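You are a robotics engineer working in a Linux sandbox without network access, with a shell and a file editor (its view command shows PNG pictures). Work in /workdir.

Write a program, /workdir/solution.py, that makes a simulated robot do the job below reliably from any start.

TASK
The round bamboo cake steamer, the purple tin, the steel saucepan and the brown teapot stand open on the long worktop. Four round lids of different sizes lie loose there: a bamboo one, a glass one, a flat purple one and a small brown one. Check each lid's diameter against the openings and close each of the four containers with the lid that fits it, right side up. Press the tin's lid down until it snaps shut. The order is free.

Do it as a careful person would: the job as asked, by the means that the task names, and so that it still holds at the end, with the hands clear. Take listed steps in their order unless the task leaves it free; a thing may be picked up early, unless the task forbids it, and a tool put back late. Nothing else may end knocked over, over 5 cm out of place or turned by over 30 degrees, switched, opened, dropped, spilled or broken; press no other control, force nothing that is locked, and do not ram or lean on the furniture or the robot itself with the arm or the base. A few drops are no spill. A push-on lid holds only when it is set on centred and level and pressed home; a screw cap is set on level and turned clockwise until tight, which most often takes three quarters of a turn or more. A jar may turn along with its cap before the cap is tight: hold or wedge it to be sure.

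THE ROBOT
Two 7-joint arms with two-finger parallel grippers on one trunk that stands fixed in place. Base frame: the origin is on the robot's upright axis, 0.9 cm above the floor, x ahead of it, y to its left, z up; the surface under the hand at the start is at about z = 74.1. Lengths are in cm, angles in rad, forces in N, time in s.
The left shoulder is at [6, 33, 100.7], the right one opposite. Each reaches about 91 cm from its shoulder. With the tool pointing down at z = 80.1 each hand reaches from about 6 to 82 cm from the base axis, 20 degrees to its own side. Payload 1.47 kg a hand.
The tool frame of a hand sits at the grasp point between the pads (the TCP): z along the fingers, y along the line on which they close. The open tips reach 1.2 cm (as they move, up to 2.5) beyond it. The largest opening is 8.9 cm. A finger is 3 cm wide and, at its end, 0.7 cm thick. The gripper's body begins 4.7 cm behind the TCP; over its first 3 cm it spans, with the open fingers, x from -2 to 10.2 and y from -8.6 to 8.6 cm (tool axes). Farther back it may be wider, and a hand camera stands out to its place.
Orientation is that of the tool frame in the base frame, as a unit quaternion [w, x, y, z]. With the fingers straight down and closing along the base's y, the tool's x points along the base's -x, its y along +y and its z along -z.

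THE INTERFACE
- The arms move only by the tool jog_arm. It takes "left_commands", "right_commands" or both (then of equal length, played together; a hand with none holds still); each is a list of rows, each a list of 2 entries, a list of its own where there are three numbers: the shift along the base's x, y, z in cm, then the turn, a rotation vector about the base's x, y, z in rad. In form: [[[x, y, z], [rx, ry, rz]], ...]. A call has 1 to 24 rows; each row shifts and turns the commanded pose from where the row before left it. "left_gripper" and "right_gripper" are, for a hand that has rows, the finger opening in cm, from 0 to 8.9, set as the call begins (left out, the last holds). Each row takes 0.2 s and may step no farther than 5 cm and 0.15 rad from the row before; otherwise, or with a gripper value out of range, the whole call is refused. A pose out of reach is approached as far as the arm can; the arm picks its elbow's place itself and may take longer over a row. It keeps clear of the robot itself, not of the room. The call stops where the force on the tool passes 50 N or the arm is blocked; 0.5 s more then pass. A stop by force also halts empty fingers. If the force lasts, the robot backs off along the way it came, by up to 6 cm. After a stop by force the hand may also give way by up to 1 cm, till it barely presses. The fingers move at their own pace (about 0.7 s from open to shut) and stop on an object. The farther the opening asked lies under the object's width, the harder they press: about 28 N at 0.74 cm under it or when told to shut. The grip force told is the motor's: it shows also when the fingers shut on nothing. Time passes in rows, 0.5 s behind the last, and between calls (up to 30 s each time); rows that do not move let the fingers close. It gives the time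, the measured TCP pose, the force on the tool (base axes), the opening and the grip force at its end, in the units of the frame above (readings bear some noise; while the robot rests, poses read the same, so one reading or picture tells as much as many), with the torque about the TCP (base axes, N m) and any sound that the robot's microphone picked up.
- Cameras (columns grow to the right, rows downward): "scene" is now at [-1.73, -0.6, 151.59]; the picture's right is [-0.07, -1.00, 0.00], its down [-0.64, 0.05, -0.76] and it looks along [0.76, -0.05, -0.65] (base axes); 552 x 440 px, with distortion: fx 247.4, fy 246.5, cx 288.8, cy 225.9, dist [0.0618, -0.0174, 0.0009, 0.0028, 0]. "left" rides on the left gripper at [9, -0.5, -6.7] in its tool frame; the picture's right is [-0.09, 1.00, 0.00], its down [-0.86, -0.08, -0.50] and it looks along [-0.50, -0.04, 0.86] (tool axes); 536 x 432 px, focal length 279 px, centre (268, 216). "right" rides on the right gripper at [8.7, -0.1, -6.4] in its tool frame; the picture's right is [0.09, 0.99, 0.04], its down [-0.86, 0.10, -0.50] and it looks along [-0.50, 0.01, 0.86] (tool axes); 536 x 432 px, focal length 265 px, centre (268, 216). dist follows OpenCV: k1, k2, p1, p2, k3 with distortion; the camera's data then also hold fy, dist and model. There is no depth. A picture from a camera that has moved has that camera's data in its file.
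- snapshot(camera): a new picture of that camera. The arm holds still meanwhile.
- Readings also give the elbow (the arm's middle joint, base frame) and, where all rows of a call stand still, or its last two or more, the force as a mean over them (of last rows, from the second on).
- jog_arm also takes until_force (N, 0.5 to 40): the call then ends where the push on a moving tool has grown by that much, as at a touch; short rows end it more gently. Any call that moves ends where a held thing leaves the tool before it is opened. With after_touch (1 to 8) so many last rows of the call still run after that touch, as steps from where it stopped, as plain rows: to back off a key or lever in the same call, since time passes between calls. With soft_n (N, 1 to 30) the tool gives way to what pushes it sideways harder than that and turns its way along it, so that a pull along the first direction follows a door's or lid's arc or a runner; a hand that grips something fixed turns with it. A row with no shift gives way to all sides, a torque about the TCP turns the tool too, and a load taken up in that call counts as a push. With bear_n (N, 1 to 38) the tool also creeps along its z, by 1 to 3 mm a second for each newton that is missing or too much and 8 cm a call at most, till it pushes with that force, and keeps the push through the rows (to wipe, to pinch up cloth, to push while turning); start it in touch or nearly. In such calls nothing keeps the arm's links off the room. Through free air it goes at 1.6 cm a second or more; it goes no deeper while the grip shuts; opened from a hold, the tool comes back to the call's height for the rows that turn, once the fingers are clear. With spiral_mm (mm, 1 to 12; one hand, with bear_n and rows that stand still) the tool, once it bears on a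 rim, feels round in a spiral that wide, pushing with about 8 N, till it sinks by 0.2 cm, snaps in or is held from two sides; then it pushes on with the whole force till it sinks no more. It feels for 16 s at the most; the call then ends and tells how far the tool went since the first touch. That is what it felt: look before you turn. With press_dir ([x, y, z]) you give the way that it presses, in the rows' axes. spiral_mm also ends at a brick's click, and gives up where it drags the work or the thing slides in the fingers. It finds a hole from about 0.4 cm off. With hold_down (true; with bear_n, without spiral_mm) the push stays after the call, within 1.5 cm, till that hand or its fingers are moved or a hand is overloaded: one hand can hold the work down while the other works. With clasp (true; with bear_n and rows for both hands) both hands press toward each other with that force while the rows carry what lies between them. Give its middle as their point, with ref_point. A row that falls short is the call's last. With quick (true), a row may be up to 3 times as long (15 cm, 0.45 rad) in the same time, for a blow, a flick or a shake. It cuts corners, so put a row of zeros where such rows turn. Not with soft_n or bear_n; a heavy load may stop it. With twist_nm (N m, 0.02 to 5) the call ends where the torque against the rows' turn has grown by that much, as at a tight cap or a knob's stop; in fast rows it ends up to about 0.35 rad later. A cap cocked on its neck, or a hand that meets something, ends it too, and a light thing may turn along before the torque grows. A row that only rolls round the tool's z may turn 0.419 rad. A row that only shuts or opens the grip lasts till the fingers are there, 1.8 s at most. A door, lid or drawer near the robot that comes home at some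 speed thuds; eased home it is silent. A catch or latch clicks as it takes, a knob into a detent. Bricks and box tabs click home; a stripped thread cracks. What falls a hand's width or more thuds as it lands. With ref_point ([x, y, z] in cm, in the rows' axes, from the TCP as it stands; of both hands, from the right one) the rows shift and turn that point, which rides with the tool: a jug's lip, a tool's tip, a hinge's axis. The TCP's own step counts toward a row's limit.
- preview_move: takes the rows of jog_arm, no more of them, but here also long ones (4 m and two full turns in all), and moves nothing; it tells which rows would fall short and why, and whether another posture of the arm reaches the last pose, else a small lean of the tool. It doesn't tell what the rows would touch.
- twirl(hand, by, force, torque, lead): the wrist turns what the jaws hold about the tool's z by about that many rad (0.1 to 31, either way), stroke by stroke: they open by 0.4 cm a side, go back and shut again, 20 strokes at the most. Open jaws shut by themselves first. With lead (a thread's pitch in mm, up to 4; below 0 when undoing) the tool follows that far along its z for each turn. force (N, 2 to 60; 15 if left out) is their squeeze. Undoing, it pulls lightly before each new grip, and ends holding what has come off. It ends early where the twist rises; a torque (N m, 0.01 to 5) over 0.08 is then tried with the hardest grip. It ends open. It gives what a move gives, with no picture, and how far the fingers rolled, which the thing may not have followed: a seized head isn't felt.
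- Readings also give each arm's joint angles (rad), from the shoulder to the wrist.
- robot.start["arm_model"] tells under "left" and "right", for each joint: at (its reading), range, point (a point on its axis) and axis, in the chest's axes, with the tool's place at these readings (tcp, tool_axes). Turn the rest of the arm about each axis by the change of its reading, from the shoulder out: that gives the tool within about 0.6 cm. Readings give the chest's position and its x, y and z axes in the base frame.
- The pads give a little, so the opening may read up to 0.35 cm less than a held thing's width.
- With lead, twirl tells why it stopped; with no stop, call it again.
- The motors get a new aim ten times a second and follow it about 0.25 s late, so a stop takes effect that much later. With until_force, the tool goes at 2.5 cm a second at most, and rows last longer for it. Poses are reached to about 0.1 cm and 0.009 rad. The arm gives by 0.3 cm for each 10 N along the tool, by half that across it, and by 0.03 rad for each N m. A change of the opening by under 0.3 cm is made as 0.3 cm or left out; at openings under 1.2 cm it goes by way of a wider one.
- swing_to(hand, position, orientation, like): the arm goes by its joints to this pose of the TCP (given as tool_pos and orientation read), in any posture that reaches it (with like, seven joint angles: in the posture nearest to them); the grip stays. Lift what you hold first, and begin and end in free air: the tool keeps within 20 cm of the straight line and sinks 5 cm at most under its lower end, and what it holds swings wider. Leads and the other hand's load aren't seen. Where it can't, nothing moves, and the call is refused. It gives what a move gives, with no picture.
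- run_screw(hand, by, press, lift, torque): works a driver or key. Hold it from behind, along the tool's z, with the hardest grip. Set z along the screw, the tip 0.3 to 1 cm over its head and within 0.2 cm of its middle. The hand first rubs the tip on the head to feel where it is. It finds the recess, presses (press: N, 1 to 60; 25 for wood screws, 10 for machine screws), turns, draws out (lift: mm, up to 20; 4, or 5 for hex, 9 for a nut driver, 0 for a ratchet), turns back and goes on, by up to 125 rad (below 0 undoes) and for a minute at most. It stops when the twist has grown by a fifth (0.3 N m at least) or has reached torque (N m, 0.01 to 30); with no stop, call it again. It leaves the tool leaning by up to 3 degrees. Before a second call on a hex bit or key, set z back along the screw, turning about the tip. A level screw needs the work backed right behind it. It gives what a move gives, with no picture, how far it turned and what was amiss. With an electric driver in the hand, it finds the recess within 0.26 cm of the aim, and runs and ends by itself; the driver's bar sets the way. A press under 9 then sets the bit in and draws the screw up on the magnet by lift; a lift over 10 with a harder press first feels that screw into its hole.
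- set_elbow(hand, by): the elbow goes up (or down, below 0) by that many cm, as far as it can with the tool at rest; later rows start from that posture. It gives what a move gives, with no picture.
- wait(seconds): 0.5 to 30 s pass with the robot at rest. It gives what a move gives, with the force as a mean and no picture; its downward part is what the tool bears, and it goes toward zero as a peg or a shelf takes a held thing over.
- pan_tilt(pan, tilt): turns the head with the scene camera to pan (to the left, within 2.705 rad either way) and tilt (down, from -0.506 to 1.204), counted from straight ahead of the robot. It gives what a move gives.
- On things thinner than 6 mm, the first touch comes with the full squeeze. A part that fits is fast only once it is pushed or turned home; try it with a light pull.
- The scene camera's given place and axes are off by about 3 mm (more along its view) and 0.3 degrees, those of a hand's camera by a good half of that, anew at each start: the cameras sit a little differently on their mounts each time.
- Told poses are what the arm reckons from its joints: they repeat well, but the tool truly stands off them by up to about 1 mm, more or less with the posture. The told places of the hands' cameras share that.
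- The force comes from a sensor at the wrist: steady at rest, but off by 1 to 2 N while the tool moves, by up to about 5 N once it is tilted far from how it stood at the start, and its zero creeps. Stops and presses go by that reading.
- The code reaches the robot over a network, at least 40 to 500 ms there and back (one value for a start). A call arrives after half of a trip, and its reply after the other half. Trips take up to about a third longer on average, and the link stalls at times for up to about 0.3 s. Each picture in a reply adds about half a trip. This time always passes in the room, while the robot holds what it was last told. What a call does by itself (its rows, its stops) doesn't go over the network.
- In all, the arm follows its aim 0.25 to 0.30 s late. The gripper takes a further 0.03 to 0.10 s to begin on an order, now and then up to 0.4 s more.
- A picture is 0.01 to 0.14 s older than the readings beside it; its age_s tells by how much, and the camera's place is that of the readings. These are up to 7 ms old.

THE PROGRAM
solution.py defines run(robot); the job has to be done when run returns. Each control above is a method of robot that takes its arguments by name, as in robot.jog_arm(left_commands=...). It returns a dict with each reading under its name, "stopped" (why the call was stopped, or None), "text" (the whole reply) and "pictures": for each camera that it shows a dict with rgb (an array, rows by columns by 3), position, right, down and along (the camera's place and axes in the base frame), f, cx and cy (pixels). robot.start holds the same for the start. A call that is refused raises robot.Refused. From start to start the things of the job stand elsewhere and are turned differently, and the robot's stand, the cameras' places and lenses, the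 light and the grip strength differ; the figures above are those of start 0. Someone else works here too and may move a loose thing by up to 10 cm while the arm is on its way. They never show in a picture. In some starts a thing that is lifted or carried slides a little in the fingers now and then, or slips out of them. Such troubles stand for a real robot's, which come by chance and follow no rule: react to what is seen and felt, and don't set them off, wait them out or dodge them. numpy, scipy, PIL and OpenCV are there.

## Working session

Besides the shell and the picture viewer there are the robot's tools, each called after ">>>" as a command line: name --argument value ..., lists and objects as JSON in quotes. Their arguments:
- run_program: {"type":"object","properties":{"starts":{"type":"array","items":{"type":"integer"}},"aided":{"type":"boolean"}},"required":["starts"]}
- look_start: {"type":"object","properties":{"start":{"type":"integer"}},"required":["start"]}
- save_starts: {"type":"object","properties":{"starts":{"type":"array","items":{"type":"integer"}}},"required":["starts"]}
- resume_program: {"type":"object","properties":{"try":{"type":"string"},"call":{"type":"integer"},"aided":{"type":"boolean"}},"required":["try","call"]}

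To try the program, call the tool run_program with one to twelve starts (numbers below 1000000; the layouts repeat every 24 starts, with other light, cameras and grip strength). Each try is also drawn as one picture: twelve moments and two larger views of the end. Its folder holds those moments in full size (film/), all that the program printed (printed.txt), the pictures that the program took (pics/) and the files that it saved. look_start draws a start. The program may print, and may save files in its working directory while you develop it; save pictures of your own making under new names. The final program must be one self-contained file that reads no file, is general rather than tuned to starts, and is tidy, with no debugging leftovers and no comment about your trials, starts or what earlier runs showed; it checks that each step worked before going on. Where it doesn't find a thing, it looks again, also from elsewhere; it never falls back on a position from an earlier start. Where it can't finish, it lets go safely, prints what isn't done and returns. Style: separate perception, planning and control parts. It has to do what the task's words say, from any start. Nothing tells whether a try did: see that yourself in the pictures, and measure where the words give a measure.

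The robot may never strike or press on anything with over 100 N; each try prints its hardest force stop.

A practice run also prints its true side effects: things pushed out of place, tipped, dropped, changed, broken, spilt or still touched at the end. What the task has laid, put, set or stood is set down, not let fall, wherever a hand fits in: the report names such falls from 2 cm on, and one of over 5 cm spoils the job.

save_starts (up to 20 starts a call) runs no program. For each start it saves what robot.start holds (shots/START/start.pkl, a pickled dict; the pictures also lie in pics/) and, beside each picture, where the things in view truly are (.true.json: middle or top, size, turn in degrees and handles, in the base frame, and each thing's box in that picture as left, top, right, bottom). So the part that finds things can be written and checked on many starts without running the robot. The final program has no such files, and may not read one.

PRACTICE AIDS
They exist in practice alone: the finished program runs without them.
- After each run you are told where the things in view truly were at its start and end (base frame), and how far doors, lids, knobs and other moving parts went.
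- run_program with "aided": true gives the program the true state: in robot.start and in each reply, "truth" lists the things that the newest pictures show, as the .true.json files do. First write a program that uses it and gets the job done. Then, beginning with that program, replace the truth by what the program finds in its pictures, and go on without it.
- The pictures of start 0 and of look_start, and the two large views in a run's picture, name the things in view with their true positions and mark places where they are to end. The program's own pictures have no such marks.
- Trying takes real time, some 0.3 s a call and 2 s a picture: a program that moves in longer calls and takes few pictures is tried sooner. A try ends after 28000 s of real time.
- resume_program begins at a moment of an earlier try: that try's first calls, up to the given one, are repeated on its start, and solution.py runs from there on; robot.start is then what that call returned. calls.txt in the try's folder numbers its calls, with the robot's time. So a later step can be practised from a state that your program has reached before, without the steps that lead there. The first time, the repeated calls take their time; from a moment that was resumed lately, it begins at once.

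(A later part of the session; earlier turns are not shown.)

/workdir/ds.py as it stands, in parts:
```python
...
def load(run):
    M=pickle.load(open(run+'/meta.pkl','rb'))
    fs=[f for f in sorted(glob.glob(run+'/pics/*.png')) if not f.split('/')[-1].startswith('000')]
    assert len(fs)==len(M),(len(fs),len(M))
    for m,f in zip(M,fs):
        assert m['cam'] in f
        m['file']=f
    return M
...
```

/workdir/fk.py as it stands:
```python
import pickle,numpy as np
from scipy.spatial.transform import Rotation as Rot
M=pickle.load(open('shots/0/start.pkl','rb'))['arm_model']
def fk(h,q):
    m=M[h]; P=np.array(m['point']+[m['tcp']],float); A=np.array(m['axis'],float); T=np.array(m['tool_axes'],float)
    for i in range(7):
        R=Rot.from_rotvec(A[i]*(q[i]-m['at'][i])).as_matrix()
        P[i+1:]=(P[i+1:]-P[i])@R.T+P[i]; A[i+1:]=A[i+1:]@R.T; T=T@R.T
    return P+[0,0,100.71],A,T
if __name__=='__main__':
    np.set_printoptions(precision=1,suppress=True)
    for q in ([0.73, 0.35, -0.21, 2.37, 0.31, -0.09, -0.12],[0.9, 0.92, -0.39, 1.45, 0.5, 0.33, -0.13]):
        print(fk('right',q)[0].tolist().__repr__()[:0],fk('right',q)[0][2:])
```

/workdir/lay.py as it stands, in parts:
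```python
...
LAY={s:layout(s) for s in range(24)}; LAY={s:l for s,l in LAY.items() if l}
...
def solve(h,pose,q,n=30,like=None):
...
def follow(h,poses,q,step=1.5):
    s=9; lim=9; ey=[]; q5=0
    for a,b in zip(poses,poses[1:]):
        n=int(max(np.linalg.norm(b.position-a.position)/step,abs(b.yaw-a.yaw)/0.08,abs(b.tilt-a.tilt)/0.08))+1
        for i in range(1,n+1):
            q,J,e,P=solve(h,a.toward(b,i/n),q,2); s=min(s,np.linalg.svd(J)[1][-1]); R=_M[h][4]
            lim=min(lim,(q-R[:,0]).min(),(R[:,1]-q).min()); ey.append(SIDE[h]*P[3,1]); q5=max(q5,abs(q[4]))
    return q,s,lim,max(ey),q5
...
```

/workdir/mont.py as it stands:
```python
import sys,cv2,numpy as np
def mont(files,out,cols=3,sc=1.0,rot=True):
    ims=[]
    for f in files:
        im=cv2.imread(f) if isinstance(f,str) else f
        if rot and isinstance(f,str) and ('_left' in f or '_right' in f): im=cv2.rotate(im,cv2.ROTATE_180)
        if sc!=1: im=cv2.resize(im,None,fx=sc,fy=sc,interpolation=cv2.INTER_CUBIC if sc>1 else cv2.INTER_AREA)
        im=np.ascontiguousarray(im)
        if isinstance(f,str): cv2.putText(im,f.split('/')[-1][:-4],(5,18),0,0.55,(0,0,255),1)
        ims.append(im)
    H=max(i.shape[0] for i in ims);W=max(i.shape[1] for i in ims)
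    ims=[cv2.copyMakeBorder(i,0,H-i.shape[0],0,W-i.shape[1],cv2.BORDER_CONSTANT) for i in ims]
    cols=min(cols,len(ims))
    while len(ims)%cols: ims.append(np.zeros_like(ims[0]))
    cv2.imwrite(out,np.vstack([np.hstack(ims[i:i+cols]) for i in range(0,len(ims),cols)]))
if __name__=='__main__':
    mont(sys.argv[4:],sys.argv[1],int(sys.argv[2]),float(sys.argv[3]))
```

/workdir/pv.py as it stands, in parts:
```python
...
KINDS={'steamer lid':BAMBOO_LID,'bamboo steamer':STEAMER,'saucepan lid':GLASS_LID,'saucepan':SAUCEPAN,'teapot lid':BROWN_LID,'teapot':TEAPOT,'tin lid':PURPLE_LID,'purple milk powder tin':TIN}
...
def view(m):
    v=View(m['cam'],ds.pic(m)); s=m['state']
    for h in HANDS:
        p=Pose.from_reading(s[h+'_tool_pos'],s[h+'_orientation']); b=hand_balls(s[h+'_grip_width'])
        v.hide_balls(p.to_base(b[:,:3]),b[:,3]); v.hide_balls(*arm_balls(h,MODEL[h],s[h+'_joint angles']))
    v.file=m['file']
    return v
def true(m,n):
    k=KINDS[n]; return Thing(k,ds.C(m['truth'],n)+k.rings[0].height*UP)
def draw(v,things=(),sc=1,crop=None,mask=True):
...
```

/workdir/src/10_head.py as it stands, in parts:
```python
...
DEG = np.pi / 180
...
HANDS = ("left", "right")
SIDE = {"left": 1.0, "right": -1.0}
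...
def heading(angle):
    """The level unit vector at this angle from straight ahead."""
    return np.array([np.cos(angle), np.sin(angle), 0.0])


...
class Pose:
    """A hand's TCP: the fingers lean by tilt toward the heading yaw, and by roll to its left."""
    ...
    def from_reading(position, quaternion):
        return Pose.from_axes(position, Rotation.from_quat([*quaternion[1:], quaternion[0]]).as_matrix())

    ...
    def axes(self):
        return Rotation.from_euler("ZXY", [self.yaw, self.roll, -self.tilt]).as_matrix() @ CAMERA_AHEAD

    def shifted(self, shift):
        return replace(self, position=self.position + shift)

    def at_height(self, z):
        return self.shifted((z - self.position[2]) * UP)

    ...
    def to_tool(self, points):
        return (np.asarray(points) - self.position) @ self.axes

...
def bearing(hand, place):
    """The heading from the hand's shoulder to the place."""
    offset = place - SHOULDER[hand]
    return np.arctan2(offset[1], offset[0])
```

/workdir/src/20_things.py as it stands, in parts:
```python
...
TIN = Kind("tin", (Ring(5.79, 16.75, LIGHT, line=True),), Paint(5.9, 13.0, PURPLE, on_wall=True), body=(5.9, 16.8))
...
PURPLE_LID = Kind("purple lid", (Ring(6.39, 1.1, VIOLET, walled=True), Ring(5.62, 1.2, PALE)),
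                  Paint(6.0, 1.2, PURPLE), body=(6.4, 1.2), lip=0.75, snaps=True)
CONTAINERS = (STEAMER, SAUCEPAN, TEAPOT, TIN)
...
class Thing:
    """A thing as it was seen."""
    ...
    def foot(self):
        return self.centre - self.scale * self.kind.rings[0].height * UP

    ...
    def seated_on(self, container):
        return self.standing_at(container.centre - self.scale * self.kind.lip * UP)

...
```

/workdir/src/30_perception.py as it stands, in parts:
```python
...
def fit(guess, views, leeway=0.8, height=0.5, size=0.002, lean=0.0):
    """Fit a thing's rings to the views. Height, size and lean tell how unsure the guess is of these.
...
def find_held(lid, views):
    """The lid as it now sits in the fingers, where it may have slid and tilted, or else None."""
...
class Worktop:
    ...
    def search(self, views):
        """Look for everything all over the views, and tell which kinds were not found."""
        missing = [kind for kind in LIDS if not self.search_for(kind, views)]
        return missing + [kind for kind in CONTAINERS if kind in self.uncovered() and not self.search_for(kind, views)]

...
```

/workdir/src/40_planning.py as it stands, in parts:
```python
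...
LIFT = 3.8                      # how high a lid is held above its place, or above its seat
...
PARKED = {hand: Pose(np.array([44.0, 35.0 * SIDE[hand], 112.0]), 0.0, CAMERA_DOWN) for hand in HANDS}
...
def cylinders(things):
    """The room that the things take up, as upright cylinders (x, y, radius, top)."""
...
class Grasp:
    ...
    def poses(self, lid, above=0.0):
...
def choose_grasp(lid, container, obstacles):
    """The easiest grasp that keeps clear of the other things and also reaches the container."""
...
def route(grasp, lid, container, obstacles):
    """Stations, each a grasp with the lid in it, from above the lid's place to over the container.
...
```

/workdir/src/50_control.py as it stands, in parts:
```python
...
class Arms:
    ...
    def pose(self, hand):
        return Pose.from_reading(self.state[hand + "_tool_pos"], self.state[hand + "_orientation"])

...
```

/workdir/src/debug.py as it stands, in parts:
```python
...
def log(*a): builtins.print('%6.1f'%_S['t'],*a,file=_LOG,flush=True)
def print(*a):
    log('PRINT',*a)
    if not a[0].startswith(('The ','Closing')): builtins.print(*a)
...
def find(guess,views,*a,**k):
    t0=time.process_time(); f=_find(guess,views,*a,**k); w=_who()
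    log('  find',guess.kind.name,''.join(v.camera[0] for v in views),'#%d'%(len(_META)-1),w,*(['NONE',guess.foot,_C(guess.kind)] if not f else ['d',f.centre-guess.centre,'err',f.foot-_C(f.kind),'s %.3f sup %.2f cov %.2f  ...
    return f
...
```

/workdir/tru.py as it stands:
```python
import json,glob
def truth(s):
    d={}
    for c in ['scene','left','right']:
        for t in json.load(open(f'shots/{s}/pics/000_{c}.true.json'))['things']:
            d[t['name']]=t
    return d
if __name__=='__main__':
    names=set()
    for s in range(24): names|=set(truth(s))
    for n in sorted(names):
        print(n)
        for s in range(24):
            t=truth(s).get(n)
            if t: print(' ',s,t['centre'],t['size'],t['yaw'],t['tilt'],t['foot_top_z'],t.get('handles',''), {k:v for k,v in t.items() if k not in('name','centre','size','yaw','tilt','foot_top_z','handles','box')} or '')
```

```bash
cd /workdir && awk '$1>148 && $1<215' runs/021_start13/log.txt | sed -E 's/ q \[[^]]*\] e \[[^]]*\]//; s/ +/ /g' | cut -c1-190
```

```text
 150.7 . jog_a r [ 53.94 -36.97 94.99] ytr [-5. 45.1 -0. ] F [-0.4 -0.2 1.6] w 3.51 measure_rim<put_on
 150.7 find teapot r #53 look_at<measure_rim d [ 0.04 -0. -0.01] err [-0.09 -0.06 0.34] s 1.001 sup 0.91 cov 0.36 lean 0.0 tt 0 0.0s
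 150.7 find teapot rr #53 look_at<measure_rim d [-0.02 0.01 -0.01] err [-0.11 -0.05 0.33] s 1.001 sup 0.96 cov 0.47 lean 0.0 tt 0 0.0s
 152.7 . jog_a r [ 53.93 -36.98 101.24] ytr [-5. 45.1 -0. ] F [-0.5 -0.4 1.8] w 3.51 travel<travel
 155.4 . jog_a r [ 64.76 -2.28 101.26] ytr [27.4 45.1 0. ] F [-0.2 -0.3 0.3] w 3.51 travel<travel
 155.4 find brown lid r #55 look_at<approach d [-0.17 -0.06 -0.1 ] err [-0.06 -0.17 0.22] s 0.999 sup 1.00 cov 1.00 lean 0.0 tt 0 0.0s
 155.4 find brown lid r #55 look_at<approach d [-0. -0. -0.05] err [-0.06 -0.18 0.17] s 0.999 sup 1.00 cov 1.00 lean 0.0 tt 0 0.0s
 162.4 . jog_a r [64.68 -2.66 87.13] ytr [27.5 44.9 0. ] F [ 0.3 -0.5 0.8] w 3.51 approach<pick_up
 162.4 find brown lid r #57 look_at<approach d [ 0.08 -0.03 0.07] err [ 0.01 -0.2 0.24] s 0.999 sup 0.97 cov 1.00 lean 0.0 tt 0 0.0s
 162.4 find brown lid rr #57 look_at<approach d [-0.02 0.01 0.01] err [-0.01 -0.19 0.25] s 0.999 sup 0.97 cov 1.00 lean 0.0 tt 0 0.0s
 165.2 . jog_a r [64.69 -2.45 83.3 ] ytr [27.4 45. -0.1] F [-0.4 -0.9 0.2] w 3.51 approach<pick_up
 165.2 find brown lid r #59 look_at<approach d [0.01 0.01 0.03] err [ 0. -0.18 0.28] s 0.999 sup 0.68 cov 0.42 lean 0.0 tt 0 0.1s
 165.2 find brown lid rrr #59 look_at<approach d [-0.01 -0.01 -0.01] err [-0. -0.19 0.26] s 0.999 sup 0.87 cov 1.00 lean 0.0 tt 0 0.0s
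 169.6 . jog_a r [64.73 -2.47 81.75] ytr [27.4 45. -0.1] F [ 0. -0.6 0.9] w 3.51 take<pick_up
 173.0 . jog_a r [64.69 -2.39 80.71] ytr [27.4 45. -0.1] F [-0.1 -0.2 1.1] w 3.51 TOUCH take<pick_up
 173.8 . jog_a r [64.69 -2.52 80.78] ytr [27.4 44.9 -0. ] F [-0.1 -0.8 0.8] w 3.51 take<pick_up
 175.5 . jog_a r [64.75 -2.49 81.1 ] ytr [27.4 45.3 -0. ] F [-0.1 -0.7 4. ] w 1.97 take<pick_up
 177.2 . jog_a r [64.7 -2.54 81.6 ] ytr [27.4 44.9 -0. ] F [ 0. -0.8 -0.2] w 1.97 pick_up
 179.2 . jog_a r [64.78 -2.36 84.91] ytr [27.4 45. -0.1] F [ 0.2 -0.6 0.1] w 1.97 pick_up
 179.2 find brown lid r #61 check_hold<pick_up d [ 0.15 -0.09 0.06] err [-0.04 -0.16 0.27] s 0.999 sup 1.00 cov 0.61 lean 0.3 tt 0 0.0s
 179.2 find brown lid r #61 check_hold<pick_up d [ 0.16 -0.09 0.06] err [-0.03 -0.17 0.26] s 0.999 sup 1.00 cov 0.61 lean 0.0 tt 0 0.0s
 180.5 . jog_a r [64.59 -2.42 87.34] ytr [27.4 44.9 -0. ] F [-0.2 -0.5 -0.5] w 1.97 
 182.3 . jog_a r [ 60.54 -15.33 87.4 ] ytr [15.4 45.1 -0.2] F [-0.2 -0.6 0.3] w 1.97 
 183.9 . jog_a r [ 60.64 -15.36 96.31] ytr [15.2 45.1 -0.2] F [ 0.2 -1. 0.7] w 1.97 
 183.9 find brown lid r #62 check_hold<put_on d [-0.02 0.1 -0.08] err [-0.05 -0.12 0.26] s 0.999 sup 1.00 cov 0.60 lean 0.4 tt 0 0.0s
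 183.9 find brown lid r #62 check_hold<put_on d [-0.03 0.1 -0.07] err [-0.06 -0.12 0.26] s 0.999 sup 1.00 cov 0.60 lean 0.0 tt 0 0.0s
 186.9 . jog_a r [ 53.87 -36.91 96.4 ] ytr [-4.9 45.1 0.1] F [-1.2 0.3 1.4] w 1.97 
 187.9 . jog_a r [ 53.95 -36.93 95.78] ytr [-4.9 45.1 0.1] F [-0.9 -0.3 1. ] w 1.97 put_on
 187.9 find brown lid r #65 check_hold<set_into_seat d [0.38 0.08 0.73] err [0.23 0.06 0.96] s 0.999 sup 0.81 cov 0.52 lean 1.0 tt 0 0.0s
 187.9 find brown lid r #65 check_hold<set_into_seat d [0.46 0.09 0.45] err [0.31 0.07 0.68] s 0.999 sup 0.82 cov 0.52 lean 0.0 tt 0 0.0s
 190.0 . jog_a r [ 53.52 -37.08 93.04] ytr [-5. 45. -0.] F [-1.2 -0.1 1.3] w 1.97 set_into_seat
 191.2 . jog_a r [ 53.46 -37. 92.85] ytr [-5. 45. -0.] F [-1. -0.4 1.5] w 1.97 set_into_seat
 193.5 . jog_a r [ 53.5 -36.99 92.54] ytr [-4.9 45.2 0.1] F [ 0.3 -0.3 3.3] w 1.97 TOUCH set_into_seat
 193.5 SEAT brown lid True believed [0.04 0.05 0.99] true [ 0.06 -0. 14.68]
 195.3 . jog_a r [ 53.33 -37.06 95.26] ytr [-4.9 45.1 0.1] F [-0.9 -0.2 1.6] w 1.97 set_into_seat
 195.3 find brown lid r #67 check_hold<set_into_seat d [0.37 0.07 0.42] err [0.66 0.21 1.08] s 0.999 sup 0.85 cov 0.55 lean 0.0 tt 0 0.0s
 195.3 find brown lid r #67 check_hold<set_into_seat d [0.39 0.07 0.37] err [0.68 0.21 1.03] s 0.999 sup 0.86 cov 0.56 lean 0.0 tt 0 0.0s
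 197.4 . jog_a r [ 53.44 -37.16 92.72] ytr [-4.8 45. 0. ] F [-0.8 -0.2 1.4] w 1.97 set_into_seat
 198.7 . jog_a r [ 53.47 -37.07 92.57] ytr [-5. 45.1 -0. ] F [0.5 0. 3.5] w 1.97 set_into_seat
 200.2 . jog_a r [ 53.41 -37.06 92.37] ytr [-4.8 45.1 0. ] F [-0.7 -0.6 1.3] w 1.97 TOUCH set_into_seat
 200.2 SEAT brown lid True believed [0.03 0.06 1.18] true [-0.54 -0.2 14.18]
 202.3 . jog_a r [ 53.07 -37.07 95.05] ytr [-4.8 45.1 0. ] F [-0.9 0.2 1.1] w 1.97 set_into_seat
 202.3 MOVED teapot [54.7, -36.6, 81.9] [54.5, -36.9, 81.9] tilt 0 yaw -84.0 -88.0 view_past_lid<expect_unmoved
 202.3 find brown lid r #69 check_hold<set_into_seat d [ 0.01 -0.19 0.23] err [0.73 0.01 1.25] s 0.999 sup 0.90 cov 0.58 lean 0.0 tt 1 0.0s
 202.3 find brown lid r #69 check_hold<set_into_seat d [ 0.01 -0.19 0.21] err [0.73 0.01 1.23] s 1.000 sup 0.90 cov 0.58 lean 0.0 tt 1 0.0s
 204.5 . jog_a r [ 52.91 -37. 92.66] ytr [-4.9 45.1 0.1] F [-1.3 0.5 6.6] w 1.97 set_into_seat
 205.9 . jog_a r [ 52.93 -37.02 92.61] ytr [-5. 45.5 0.1] F [ 1.4 -0.5 10.3] w 1.97 set_into_seat
 207.5 . jog_a r [ 53.05 -37.05 92.5 ] ytr [-5. 45.7 0.1] F [-1. -0.2 1.7] w 1.97 TOUCH set_into_seat
 207.5 SEAT brown lid True believed [ 0.31 -0.12 1.54] true [-0.61 0.1 13.98]
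 209.2 . jog_a r [ 53.06 -36.97 94.75] ytr [-5. 45.8 0.2] F [-0.9 -0.7 1.4] w 1.97 set_into_seat
 209.2 find brown lid r #71 check_hold<set_into_seat d [-0.11 -0.11 0.19] err [ 0.75 -0.1 1.45] s 1.000 sup 0.91 cov 0.59 lean 0.1 tt 4 0.0s
 209.2 find brown lid r #71 check_hold<set_into_seat d [-0.1 -0.11 0.18] err [ 0.76 -0.1 1.43] s 1.000 sup 0.91 cov 0.59 lean 0.0 tt 4 0.0s
 211.3 . jog_a r [ 53.15 -36.54 92.63] ytr [-5.1 46.1 0.6] F [-2.1 -0.8 7.2] w 1.97 set_into_seat
 212.7 . jog_a r [ 53.23 -36.6 92.52] ytr [-5.1 46.4 1.2] F [-3.6 -1.7 15.7] w 2.0 set_into_seat
 214.3 . jog_a r [ 53.18 -36.6 92.54] ytr [-5.1 46.2 1.1] F [-0.7 -0.7 2.7] w 2.0 TOUCH set_into_seat
 214.3 SEAT brown lid True believed [ 0.06 -0.05 1.78] true [-0.71 0.2 13.68]
```

```bash
cd /workdir && cat > t21.py <<'EOF'
from lay import *
import glob,re
# wrist posture in all clasp attempts so far
for f in sorted(glob.glob('runs/0[12]*/log.txt')):
    L=open(f).read().split('\n'); on=False; out=[]
    for l in L:
        if 'GRASP' in l: on='purple' in l
        if on and l[6:].startswith('     . jog') and (l.endswith('measure_rim<put_on') or l.endswith('put_on<close') or 'TOUCH take' in l or 'TOUCH set_into' in l):
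            q=np.array(re.search(r'q \[([^]]*)\]',l).group(1).split(),float); out.append('%s(%.1f %.1f %.1f)'%(l.split()[3],q[2],q[4],q[5]))
    if out: print(f[5:17],' '.join(o for o in out[:8] if o[0]=='l'),'|',' '.join(o for o in out[:8] if o[0]=='r'))
EOF
OMP_NUM_THREADS=1 python t21.py; cat pv.py ds.py | head -70
```

```text
013_start0/l l(-0.8 2.4 0.7) | r(2.7 -0.1 -0.6)
014_start1/l l(-0.7 -0.4 -1.1) | r(0.3 0.2 -0.9)
014_start10/ l(-2.2 0.3 -0.9) l(-2.1 0.3 -0.9) | r(0.2 0.1 -0.8) r(2.5 -0.3 -0.8)
014_start11/ l(-2.1 0.3 -0.9) | r(-0.6 -0.3 -0.8)
014_start2/l l(-2.0 0.2 -0.7) | r(2.7 0.1 -0.6)
014_start26/ l(-1.9 0.4 -0.7) | r(0.8 -2.4 0.5)
014_start3/l l(-2.0 0.2 -0.8) | r(2.3 -0.1 -0.6)
014_start4/l l(-2.1 0.2 -0.9) | r(0.7 0.4 -0.9)
014_start5/l l(-2.2 0.2 -0.9) | r(2.4 -0.2 -0.8)
014_start6/l l(-2.0 0.3 -0.9) | r(2.3 -0.2 -0.7)
014_start7/l l(-0.6 -0.4 -1.1) | r(2.4 -0.1 -0.8)
016_start0/l l(0.2 0.6 0.3) l(0.5 1.0 0.1) l(0.4 2.6 0.4) l(0.2 0.6 0.2) | r(0.3 -0.2 0.2) r(0.2 -0.2 -0.0) r(-0.2 0.1 -0.6) r(0.2 -0.0 0.2)
016_start3/l l(-0.1 1.1 0.3) l(-0.0 1.4 0.2) l(-0.1 2.5 0.6) l(0.0 1.2 0.2) | r(0.1 0.4 0.1) r(-0.2 0.4 -0.1) r(-0.1 0.5 -0.7) r(-0.1 0.6 0.1)
017_start1/l l(0.2 -0.2 0.1) l(0.5 -0.1 -0.2) l(0.4 -0.0 -1.0) l(0.1 0.1 0.0) | r(0.1 1.1 0.2) r(0.2 1.4 0.0) r(-0.8 3.0 0.4) r(-0.6 1.5 0.4)
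017_start10/ l(0.2 0.2 0.1) l(0.7 0.4 -0.1) l(0.2 0.2 0.1) l(0.7 0.4 -0.1) | r(0.2 0.7 0.2) r(0.4 1.0 -0.0) r(0.2 0.7 0.2) r(0.4 0.9 -0.0)
017_start26/ l(0.3 0.7 0.3) l(0.5 1.2 0.2) l(0.5 2.5 0.4) l(0.3 0.7 0.2) | r(0.2 -0.1 0.2) r(-0.0 -0.2 -0.0) r(-0.4 0.1 -0.6) r(0.1 0.0 0.2)
017_start4/l l(0.3 -0.0 0.1) l(0.8 0.2 -0.1) l(0.8 0.1 -0.9) l(0.2 0.1 0.1) | r(-0.3 1.1 0.4) r(-0.2 1.2 0.1) r(-0.8 2.9 0.3) r(-0.3 1.2 0.3)
017_start5/l l(0.2 0.2 0.1) l(0.8 0.4 -0.1) l(0.9 0.2 -1.0) l(0.1 0.3 0.0) | r(0.0 1.0 0.2) r(0.2 1.2 0.0) r(-0.9 2.9 0.4) r(-0.5 1.4 0.3)
017_start6/l l(0.3 0.3 0.1) l(1.4 0.8 -0.1) l(1.2 0.4 -0.9) l(0.3 0.2 0.0) | r(0.2 0.7 0.1) r(0.2 0.7 -0.1) r(0.7 0.6 -0.9) r(-0.2 1.1 0.2)
019_start10/ l(0.2 0.3 0.1) l(0.7 0.5 -0.1) l(0.9 0.2 -0.9) l(0.2 0.3 0.1) | r(0.2 0.7 0.2) r(0.5 0.9 -0.1) r(1.0 0.5 -1.0) r(0.2 0.8 0.1)
019_start5/l l(0.3 0.0 0.1) l(0.8 0.2 -0.1) l(0.8 0.1 -0.9) l(0.1 0.1 0.0) | r(0.1 1.0 0.2) r(0.3 1.2 -0.0) r(-0.9 2.9 0.4) r(-0.5 1.4 0.3)
019_start7/l l(0.4 0.2 0.1) l(1.4 0.6 -0.1) l(1.9 2.6 0.6) l(2.1 1.7 0.5) | r(0.2 0.7 0.1) r(0.5 1.0 -0.1) r(1.0 0.6 -1.1) r(1.1 1.9 -0.6)
021_start11/ l(0.1 0.4 0.2) l(0.8 1.1 0.0) l(0.4 2.8 0.4) l(0.4 -0.1 0.2) | r(-0.1 0.9 0.3) r(0.0 1.1 -0.0) r(-0.6 2.9 0.3) r(0.2 0.5 0.2)
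021_start12/ l(0.4 0.7 0.1) l(0.7 1.5 0.2) l(0.7 2.9 0.4) l(0.4 0.6 0.0) | r(0.3 0.3 0.1) r(0.0 0.4 -0.2) r(0.1 0.3 -0.8) r(-0.3 1.1 0.1)
021_start13/ l(0.3 0.3 0.2) l(1.0 0.8 -0.1) l(1.1 0.4 -0.9) l(0.2 0.3 0.1) | r(0.2 0.6 0.2) r(0.4 0.8 -0.1) r(0.9 0.5 -0.9) r(-0.0 0.8 0.2)
021_start14/ l(0.3 -0.1 0.1) l(1.2 -0.2 -0.2) l(0.7 0.1 -1.0) l(0.2 -0.0 0.0) | r(-0.3 1.3 0.4) r(-0.1 1.6 -0.0) r(-0.7 3.0 0.4) r(-0.2 1.3 0.2)
021_start15/ l(0.2 0.5 0.1) l(1.9 1.3 -0.1) l(1.1 0.2 -0.9) l(0.3 0.2 -0.0) | r(-0.1 1.1 0.2) r(0.0 1.1 -0.1) r(-1.0 2.8 0.3) r(-0.4 1.4 0.3)
021_start2/l l(0.1 0.9 0.3) l(0.2 1.4 0.3) l(0.1 2.4 0.5) l(0.1 0.9 0.2) | r(0.1 0.2 0.2) r(-0.4 0.1 -0.1) r(-0.3 0.2 -0.6) r(-0.0 0.3 0.2)
021_start8/l l(0.2 0.7 0.2) l(0.6 1.4 0.2) l(0.5 2.5 0.4) l(0.2 0.6 0.2) | r(0.3 0.0 0.2) r(-0.2 0.0 -0.1) r(-0.3 0.1 -0.6) r(0.1 0.2 0.1)
021_start9/l l(0.2 0.6 0.2) l(0.6 1.4 0.1) l(0.4 2.8 0.4) l(0.3 0.5 0.1) | r(0.2 0.3 0.2) r(0.1 0.3 -0.1) r(0.2 0.3 -0.8) r(0.0 0.6 0.1)
import glob,ds,os
from mont import mont
exec(''.join(open(f).read() for f in sorted(glob.glob('/workdir/src/[1-4]*.py'))))
np.set_printoptions(precision=2,suppress=True,linewidth=200)
KINDS={'steamer lid':BAMBOO_LID,'bamboo steamer':STEAMER,'saucepan lid':GLASS_LID,'saucepan':SAUCEPAN,'teapot lid':BROWN_LID,'teapot':TEAPOT,'tin lid':PURPLE_LID,'purple milk powder tin':TIN}
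NAME={v:k for k,v in KINDS.items()}
RUNS=[r for r in sorted(glob.glob('runs/009_*')+glob.glob('runs/011_*'))]
import pickle
MODEL=pickle.load(open('/workdir/shots/0/start.pkl','rb'))['arm_model']
def view(m):
    v=View(m['cam'],ds.pic(m)); s=m['state']
    for h in HANDS:
        p=Pose.from_reading(s[h+'_tool_pos'],s[h+'_orientation']); b=hand_balls(s[h+'_grip_width'])
        v.hide_balls(p.to_base(b[:,:3]),b[:,3]); v.hide_balls(*arm_balls(h,MODEL[h],s[h+'_joint angles']))
    v.file=m['file']
    return v
def true(m,n):
    k=KINDS[n]; return Thing(k,ds.C(m['truth'],n)+k.rings[0].height*UP)
def draw(v,things=(),sc=1,crop=None,mask=True):
    im=cv2.imread(v.file)
    if mask: im[v.clear<0.9]=im[v.clear<0.9]*0.7+np.array([0,0,70])
    im=cv2.resize(im,None,fx=sc,fy=sc,interpolation=cv2.INTER_CUBIC)
    for t in things:
        for r in t.kind.rings:
            for p in v.project(t.circle(r.radius,r.height)[::2]):
                if abs(p).max()<2000: cv2.circle(im,tuple(np.round(((p+.5)*sc-.5)*16).astype(int)),12,(0,255,0),-1,cv2.LINE_AA,4)
    if crop:
        c=(v.project(things[0].centre)*sc); im=cv2.getRectSubPix(im,(crop,crop),(float(round(c[0])),float(round(c[1]))))
    return im
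import pickle,glob,json,cv2,numpy as np
def load(run):
    M=pickle.load(open(run+'/meta.pkl','rb'))
    fs=[f for f in sorted(glob.glob(run+'/pics/*.png')) if not f.split('/')[-1].startswith('000')]
    assert len(fs)==len(M),(len(fs),len(M))
    for m,f in zip(M,fs):
        assert m['cam'] in f
        m['file']=f
    return M
def pic(m):
    f=m if isinstance(m,str) else m['file']
    p=json.load(open(f[:-4]+'.json'))
    p={k:(np.array(v) if isinstance(v,list) else v) for k,v in p.items()}
    p['rgb']=cv2.imread(f)[:,:,::-1].copy()
    return p
NAMES=['steamer lid','bamboo steamer','saucepan lid','saucepan','teapot lid','teapot','tin lid','purple milk powder tin']
def C(T,n):
    t=T[n]; c=np.array(t['centre'],float); c[2]=(t['foot_top_z'][0]+t['foot_top_z'][1]+t['centre'][2])/3-t['size'][2]/2 if t['tilt']==0 else t['centre'][2]-t['size'][2]/2
    if n=='saucepan':
        d=np.array(t['handles'][0])-c; d[2]=0; c=c-8.3*d/np.linalg.norm(d)
    if n=='teapot': a=np.radians(t['yaw']); c=c+0.4*np.array([np.cos(a),np.sin(a),0])
    return c
```

```bash
cd /workdir && cat > t22.py <<'EOF'
from lay import *
import sys
rng=np.random.default_rng(0)
def like0(h,pose):
    a=bearing(h,pose.position); return np.array([-SIDE[h]*a,0,0,2.0,0,0.8,SIDE[h]*(pose.yaw-a)])
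res={m:[] for m in ('none','like0','own')}
for s,L in LAY.items():
  for rep in range(3):
    L2=dict(L)
    if rep==1: L2[PURPLE_LID]=L[PURPLE_LID].shifted(8*heading(rng.uniform(0,6.3)))
    if rep==2: L2[TIN]=L[TIN].shifted(8*heading(rng.uniform(0,6.3)))
    lid,tin=L2[PURPLE_LID],L2[TIN]
    obs=cylinders([L2[k] for k in CONTAINERS])
    try: g=choose_grasp(lid,tin,obs)
    except StepFailed: print('nograsp',s,rep,tin.centre); continue
    R=route(g,lid,tin,obs); z=tin.foot[2]+25
    for h in HANDS:
        q0=solve(h,PARKED[h],like0(h,PARKED[h]),like=like0(h,PARKED[h]))[0]
        over=g.poses(lid.seated_on(tin),LIFT)[h]; top=g.poses(R[-2][1])[h]
        q1=follow(h,[PARKED[h],over.at_height(z),over,top],q0)[0]
        def cl(l): 
            p=g.poses(l)[h].shifted(-SIDE[h]*1.5*heading(g.yaw+np.pi/2)); return replace(p,yaw=p.yaw+SIDE[h]*0.8*DEG,tilt=p.tilt-0.4*DEG,roll=p.roll+SIDE[h]*0.7*DEG)
        for m in res:
            q=q1
            if m=='like0': q=solve(h,top,like0(h,top),60,like=like0(h,top))[0]
            if m=='own':
                lk=q.copy(); lk[6]+=lk[4]; lk[4]=0; q=solve(h,top,lk,60,like=lk)[0]
            qt=q
            q=follow(h,[top,g.poses(lid,7)[h],g.poses(lid)[h],cl(lid)],q)[0]
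            q,sv,lim,ey,q5=follow(h,[cl(lid)]+[cl(r[1]) for r in R]+[cl(lid.seated_on(tin))],q,0.8)
            res[m].append((sv,lim,ey,q5,abs(q[4]),abs(q[2]),abs(qt[4]),abs(qt[2]),np.abs(qt-q1).max()))
for m,r in res.items():
    r=np.array(r); print(m,len(r),'sv lim ey maxq5 endq5 endq3 topq5 topq3 swing'); print(np.percentile(r,[0,5,25,50,75,95,100],axis=0).round(3))
EOF
OMP_NUM_THREADS=1 python t22.py
```

```text
none 144 sv lim ey maxq5 endq5 endq3 topq5 topq3 swing
[[ 0.01 -0.56 22.77  0.03  0.    0.    0.    0.    0.  ]
 [ 0.02 -0.25 23.84  0.2   0.09  0.02  0.13  0.05  0.  ]
 [ 0.05  0.2  27.13  0.68  0.4   0.07  0.39  0.23  0.  ]
 [ 0.07  0.44 32.47  1.52  0.82  0.15  0.87  0.41  0.  ]
 [ 0.1   0.7  37.33  2.82  1.58  0.61  1.35  0.68  0.  ]
 [ 0.15  0.9  45.17  3.31  2.45  1.66  1.48  1.18  0.  ]
 [ 0.17  0.98 53.34  3.61  3.53  2.47  1.57  2.17  0.  ]]
like0 144 sv lim ey maxq5 endq5 endq3 topq5 topq3 swing
[[ 0.01 -0.52 19.89  0.14  0.    0.    0.01  0.    0.  ]
 [ 0.04 -0.21 24.    0.26  0.14  0.01  0.03  0.02  0.04]
 [ 0.06  0.2  28.4   0.38  0.25  0.05  0.09  0.08  0.2 ]
 [ 0.09  0.45 31.04  0.69  0.53  0.13  0.26  0.22  0.39]
 [ 0.12  0.69 32.71  2.79  0.98  0.3   1.36  0.53  0.7 ]
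 [ 0.15  0.89 39.04  3.25  2.13  1.56  1.46  0.82  1.4 ]
 [ 0.18  0.97 48.97  3.58  3.07  2.88  1.58  1.13  3.3 ]]
own 144 sv lim ey maxq5 endq5 endq3 topq5 topq3 swing
[[ 0.01 -1.24 19.83  0.1   0.    0.    0.    0.01  0.  ]
 [ 0.04 -0.04 24.29  0.14  0.02  0.02  0.    0.07  0.03]
 [ 0.07  0.3  29.2   0.21  0.11  0.15  0.01  0.31  0.13]
 [ 0.1   0.49 32.5   0.35  0.18  0.26  0.03  0.58  0.41]
 [ 0.12  0.69 36.22  0.73  0.42  0.41  0.21  0.95  0.92]
 [ 0.17  0.89 43.38  3.07  1.64  0.97  1.46  1.34  1.51]
 [ 0.26  0.96 51.95  4.29  4.29  2.67  1.54  1.98  1.92]]
```

```bash
cd /workdir && cat > t23.py <<'EOF'
from pv import *
M=ds.load('runs/021_start13'); ims=[]
for i in (61,62,65,67):
    m=M[i]; v=view(m); t=true(m,'teapot lid'); print(i,m['cam'],m['held'],t.centre)
    t=replace(t,centre=np.array(m['held'][1]))
    ims.append(draw(v,[t],sc=2,crop=500,mask=False))
cv2.imwrite('v/a.png',np.vstack([np.hstack(ims[:2]),np.hstack(ims[2:])]))
EOF
OMP_NUM_THREADS=1 python t23.py
```

```text
61 right ('teapot lid', [65.31134584005558, -2.071389700803333, 80.87048477907749]) [65.5  -2.   80.67]
62 right ('teapot lid', [61.36501267073909, -15.323213714200543, 92.33049202782361]) [ 61.4 -15.1  92. ]
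65 right ('teapot lid', [54.653619886905325, -37.02018122529177, 91.73021554772235]) [ 54.8 -37.   91.5]
67 right ('teapot lid', [54.49116460855332, -37.061657607992124, 91.66146387333232]) [ 54.2 -37.2  91. ]
```

View /workdir/v/a.png

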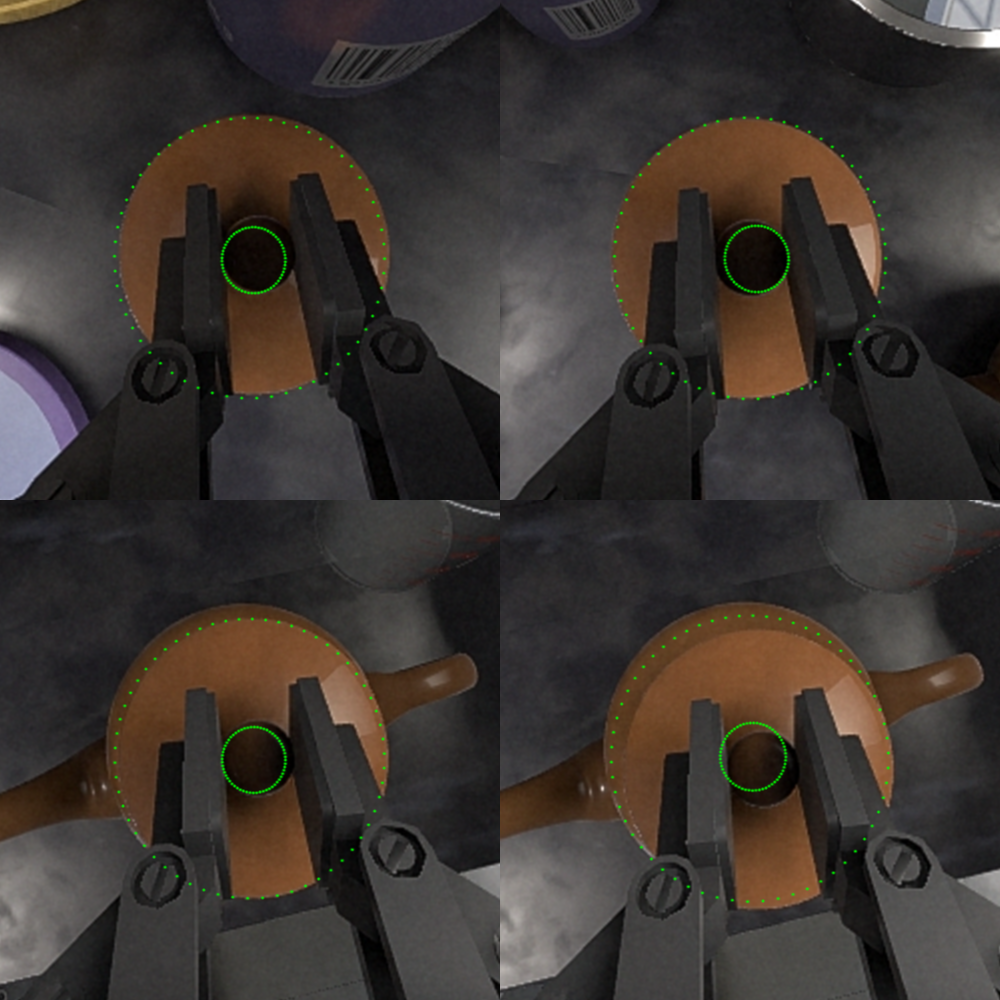

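```bash
cd /workdir && cat > t24.py <<'EOF'
from pv import *
for r in ('021_start13','021_start11','021_start15'):
    M=ds.load('runs/'+r); out=[]
    for i,m in enumerate(M):
        if m['cam']=='right':
            p=json.load(open(m['file'][:-4]+'.json')); s=m['state']
            P=Pose.from_reading(s['right_tool_pos'],s['right_orientation'])
            out.append((i,m['tag'],P.to_tool(p['position']),np.array(p['along'])@P.axes))
    med=np.median([o[2] for o in out],axis=0); ma=np.median([o[3] for o in out],axis=0)
    print(r,'std',np.std([o[2] for o in out],axis=0), np.std([o[3] for o in out],axis=0)/DEG)
    if r.endswith('13'):
        for o in out:
            if 'check_hold' in o[1]: print(o[0],o[1],o[2]-med,(o[3]-ma)/DEG)
print(p)
EOF
sed -i '1a import json' t24.py; OMP_NUM_THREADS=1 python t24.py
```

```text
021_start13 std [0.02 0.04 0.03] [0.05 0.05 0.04]
39 check_hold<pick_up [ 0.01 -0.03  0.01] [0.02 0.08 0.01]
40 check_hold<put_on [ 0.01  0.   -0.01] [0.02 0.08 0.01]
43 check_hold<set_into_seat [ 0.01 -0.03 -0.04] [0.02 0.04 0.02]
61 check_hold<pick_up [-0.03  0.01 -0.01] [-0.01 -0.01  0.  ]
62 check_hold<put_on [-0.07 -0.14  0.  ] [0.04 0.01 0.03]
65 check_hold<set_into_seat [-0.02 -0.01  0.  ] [-0.07  0.07 -0.05]
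67 check_hold<set_into_seat [-0.01 -0.01  0.04] [-0.01  0.05 -0.01]
69 check_hold<set_into_seat [-0.01  0.02  0.01] [-0.03  0.03 -0.02]
71 check_hold<set_into_seat [-0.02  0.03  0.  ] [-0.    0.02 -0.  ]
73 check_hold<set_into_seat [-0.02  0.04 -0.  ] [-0.01 -0.05 -0.  ]
75 check_hold<set_into_seat [ 0.    0.02 -0.01] [0.01 0.05 0.  ]
93 check_hold<pick_up [0.02 0.   0.02] [ 0.03 -0.08  0.02]
94 check_hold<put_on [ 0.05 -0.01 -0.02] [ 0.07 -0.04  0.05]
97 check_hold<set_into_seat [-0.01  0.01  0.03] [-0.02  0.01 -0.01]
119 check_hold<pick_up [0.   0.04 0.07] [-0.05  0.06 -0.03]
121 check_hold<put_on [-0.03 -0.01 -0.06] [0.11 0.03 0.07]
125 check_hold<set_into_seat [-0.03 -0.01 -0.02] [0.04 0.07 0.03]
021_start11 std [0.03 0.03 0.03] [0.05 0.04 0.03]
021_start15 std [0.02 0.03 0.04] [0.06 0.05 0.04]
{'position': [48.25, -34.44, 121.59], 'right': [0.0546, -0.9984, -0.0164], 'down': [-0.9977, -0.0552, 0.0396], 'along': [-0.0405, 0.0142, -0.999], 'f': 268.6, 'cx': 268.0, 'cy': 216.0, 'age_s': 0.121}
```

```bash
cd /workdir && cat > t25.py <<'EOF'
from pv import *
import json,sys
rows=[]
for r in sorted(glob.glob('runs/01[79]_*')+glob.glob('runs/021_*')):
    M=ds.load(r); prev={}
    for i,m in enumerate(M):
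        if not(m['held'] and m['tag'].startswith('check_hold')) or m['held'][0]=='tin lid': continue
        n=m['held'][0]; k=KINDS[n]; v=view(m); t=m['truth'][n]
        loc=(np.array(t['centre'])-v.position)@v.axes.T
        if m['tag'].endswith('pick_up'):
            g=Thing(k,np.array(m['held'][1]))
            f=find_held(g,[v])
        else:
            if n not in prev or prev[n][0] is None: continue
            pf,pv_,ploc,ptilt=prev[n]
            if pf.skew>0: g=Thing(k,np.array(m['held'][1]))
            else: g=replace(pf,centre=v.position+((pf.centre-pv_.position)@pv_.axes.T)@v.axes)
            bare=replace(g,kind=replace(k,rings=tuple(x for x in k.rings if not x.on_knob)))
            nf=fit(bare,[v],0.1,0.03); f=find_held(g,[v])
            sl=np.linalg.norm(loc-ploc)
            if n=='teapot lid' and m['tag'].endswith('seat') or sl>0.25 or t['tilt']>1:
                print(r[5:],i,n[:6],m['tag'][11:],'slide',loc-ploc,'tilt',t['tilt'],'| narrow sup %.2f d %.2f'%(nf.support,np.linalg.norm(nf.centre-g.centre)),'| wide',*((f.centre-g.centre,'%.2f lean %.1f'%(f.support,np.hypot(*f.lean)/DEG)) if f else ['None']))
            if r.endswith('21_start13') and 64<i<76: f=None
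        prev[n]=(f,v,loc,t['tilt'])
EOF
OMP_NUM_THREADS=1 python t25.py | sed -E 's/ +/ /g'
```

```text
017_start1 65 teapot set_into_seat slide [-0.05 0.05 0.08] tilt 0 | narrow sup 0.69 d 0.02 | wide [ 0.01 -0. -0.01] 0.70 lean 0.0
017_start10 65 teapot set_into_seat slide [ 0.05 -0.05 0.03] tilt 0 | narrow sup 0.84 d 0.03 | wide [ 0.03 0. -0.01] 0.82 lean 0.0
017_start26 43 saucep set_into_seat slide [-0.02 -0.05 0.32] tilt 1 | narrow sup 0.36 d 0.13 | wide [ 0.05 0.07 -0.36] 0.80 lean 0.0
017_start26 65 teapot set_into_seat slide [-0.05 0.09 -0.04] tilt 1 | narrow sup 0.77 d 0.04 | wide [-0.02 0.01 -0.07] 0.69 lean 0.0
017_start4 65 teapot set_into_seat slide [ 0.02 0.07 -0.02] tilt 0 | narrow sup 0.74 d 0.04 | wide [-0.04 -0. -0.11] 0.85 lean 0.0
017_start5 52 saucep put_on slide [ 0.21 -0.32 1.07] tilt 4 | narrow sup 0.30 d 0.16 | wide [-0.09 -0.34 -1.14] 0.95 lean 4.5
017_start5 55 saucep set_into_seat slide [-0.03 0.01 -0.03] tilt 3 | narrow sup 0.64 d 0.10 | wide [0.01 0. 0.09] 0.84 lean 2.0
017_start5 77 teapot set_into_seat slide [-0.02 0.11 -0.02] tilt 1 | narrow sup 0.67 d 0.03 | wide [-0.04 -0. -0.09] 0.83 lean 0.0
017_start5 79 teapot set_into_seat slide [-0.03 -0.03 0.09] tilt 1 | narrow sup 0.76 d 0.00 | wide [-0. -0. -0.] 0.76 lean 0.0
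017_start5 112 teapot put_on slide [-0.09 -0.04 0.05] tilt 5 | narrow sup 0.71 d 0.03 | wide [-0.02 -0.01 -0.08] 0.85 lean 3.4
017_start5 115 teapot set_into_seat slide [ 0.1 0.01 -0.04] tilt 6 | narrow sup 0.73 d 0.15 | wide [-0.13 -0. 0.03] 0.88 lean 3.2
017_start5 180 teapot set_into_seat slide [ 0.03 -0.2 0.63] tilt 1 | narrow sup 0.46 d 0.19 | wide [-0.05 0.01 -0.75] 0.78 lean 0.0
017_start6 40 saucep put_on slide [ 0.04 -0.14 0.65] tilt 1 | narrow sup 0.31 d 0.10 | wide [ 0.03 -0.08 -0.62] 0.78 lean 1.6
017_start6 65 teapot set_into_seat slide [ 0.03 0. -0.05] tilt 1 | narrow sup 0.69 d 0.02 | wide [-0. -0.02 -0.04] 0.77 lean 0.0
019_start10 65 teapot set_into_seat slide [-0. -0.03 0.03] tilt 0 | narrow sup 0.88 d 0.03 | wide [0.04 0. 0.05] 0.91 lean 0.0
019_start10 87 teapot set_into_seat slide [0.01 0.04 0.03] tilt 0 | narrow sup 0.88 d 0.04 | wide [0.04 0. 0.02] 0.90 lean 0.0
019_start5 43 saucep set_into_seat slide [ 0.01 -0.01 0.32] tilt 0 | narrow sup 0.33 d 0.13 | wide [-0.04 0. -0.35] 0.90 lean 0.0
019_start5 79 teapot set_into_seat slide [-0.01 -0.03 0.02] tilt 1 | narrow sup 0.67 d 0.03 | wide [-0.05 -0. -0.11] 0.82 lean 0.0
019_start7 77 teapot put_on slide [ 0.03 -0.05 0.29] tilt 0 | narrow sup 0.53 d 0.08 | wide [ 0.04 -0.01 -0.31] 1.00 lean 0.0
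019_start7 80 teapot set_into_seat slide [-0.08 -0.07 0.02] tilt 0 | narrow sup 0.72 d 0.03 | wide [ 0.01 0.01 -0.05] 0.67 lean 0.0
021_start11 33 steame set_into_seat slide [ 0.03 -0.17 0.1 ] tilt 4 | narrow sup 0.59 d 0.25 | wide [ 0.05 -0. -0.13] 0.94 lean 4.2
021_start11 77 teapot set_into_seat slide [0.05 0.04 0.05] tilt 0 | narrow sup 0.80 d 0.01 | wide [-0.02 -0.02 -0.05] 0.83 lean 0.0
021_start12 65 teapot set_into_seat slide [-0.01 0.09 0.05] tilt 0 | narrow sup 0.84 d 0.07 | wide [-0.08 -0. -0.07] 0.88 lean 0.0
021_start13 65 teapot set_into_seat slide [-0.08 -0.03 0.02] tilt 0 | narrow sup 0.86 d 0.01 | wide [0.46 0.23 0.42] 0.82 lean 0.0
021_start13 97 teapot set_into_seat slide [-0.03 0.01 -0.08] tilt 0 | narrow sup 0.65 d 0.05 | wide [ 0.02 -0.03 -0.08] 0.76 lean 0.0
021_start14 77 teapot set_into_seat slide [-0. -0.03 0.05] tilt 0 | narrow sup 0.86 d 0.02 | wide [-0.04 0. -0.07] 0.90 lean 0.0
021_start15 65 teapot set_into_seat slide [ 0.02 -0.1 0.06] tilt 0 | narrow sup 0.60 d 0.01 | wide [-0.01 -0. 0. ] 0.62 lean 0.0
021_start2 65 teapot set_into_seat slide [0.05 0.03 0.06] tilt 0 | narrow sup 0.81 d 0.04 | wide [-0. -0.04 -0.09] 0.89 lean 0.0
021_start8 65 teapot set_into_seat slide [-0.03 0.03 0.06] tilt 1 | narrow sup 0.79 d 0.01 | wide [-0.02 -0.01 -0.07] 0.81 lean 0.0
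021_start9 77 teapot set_into_seat slide [-0.08 -0. -0. ] tilt 1 | narrow sup 0.82 d 0.05 | wide [-0.02 0.04 0.04] 0.82 lean 0.0
```

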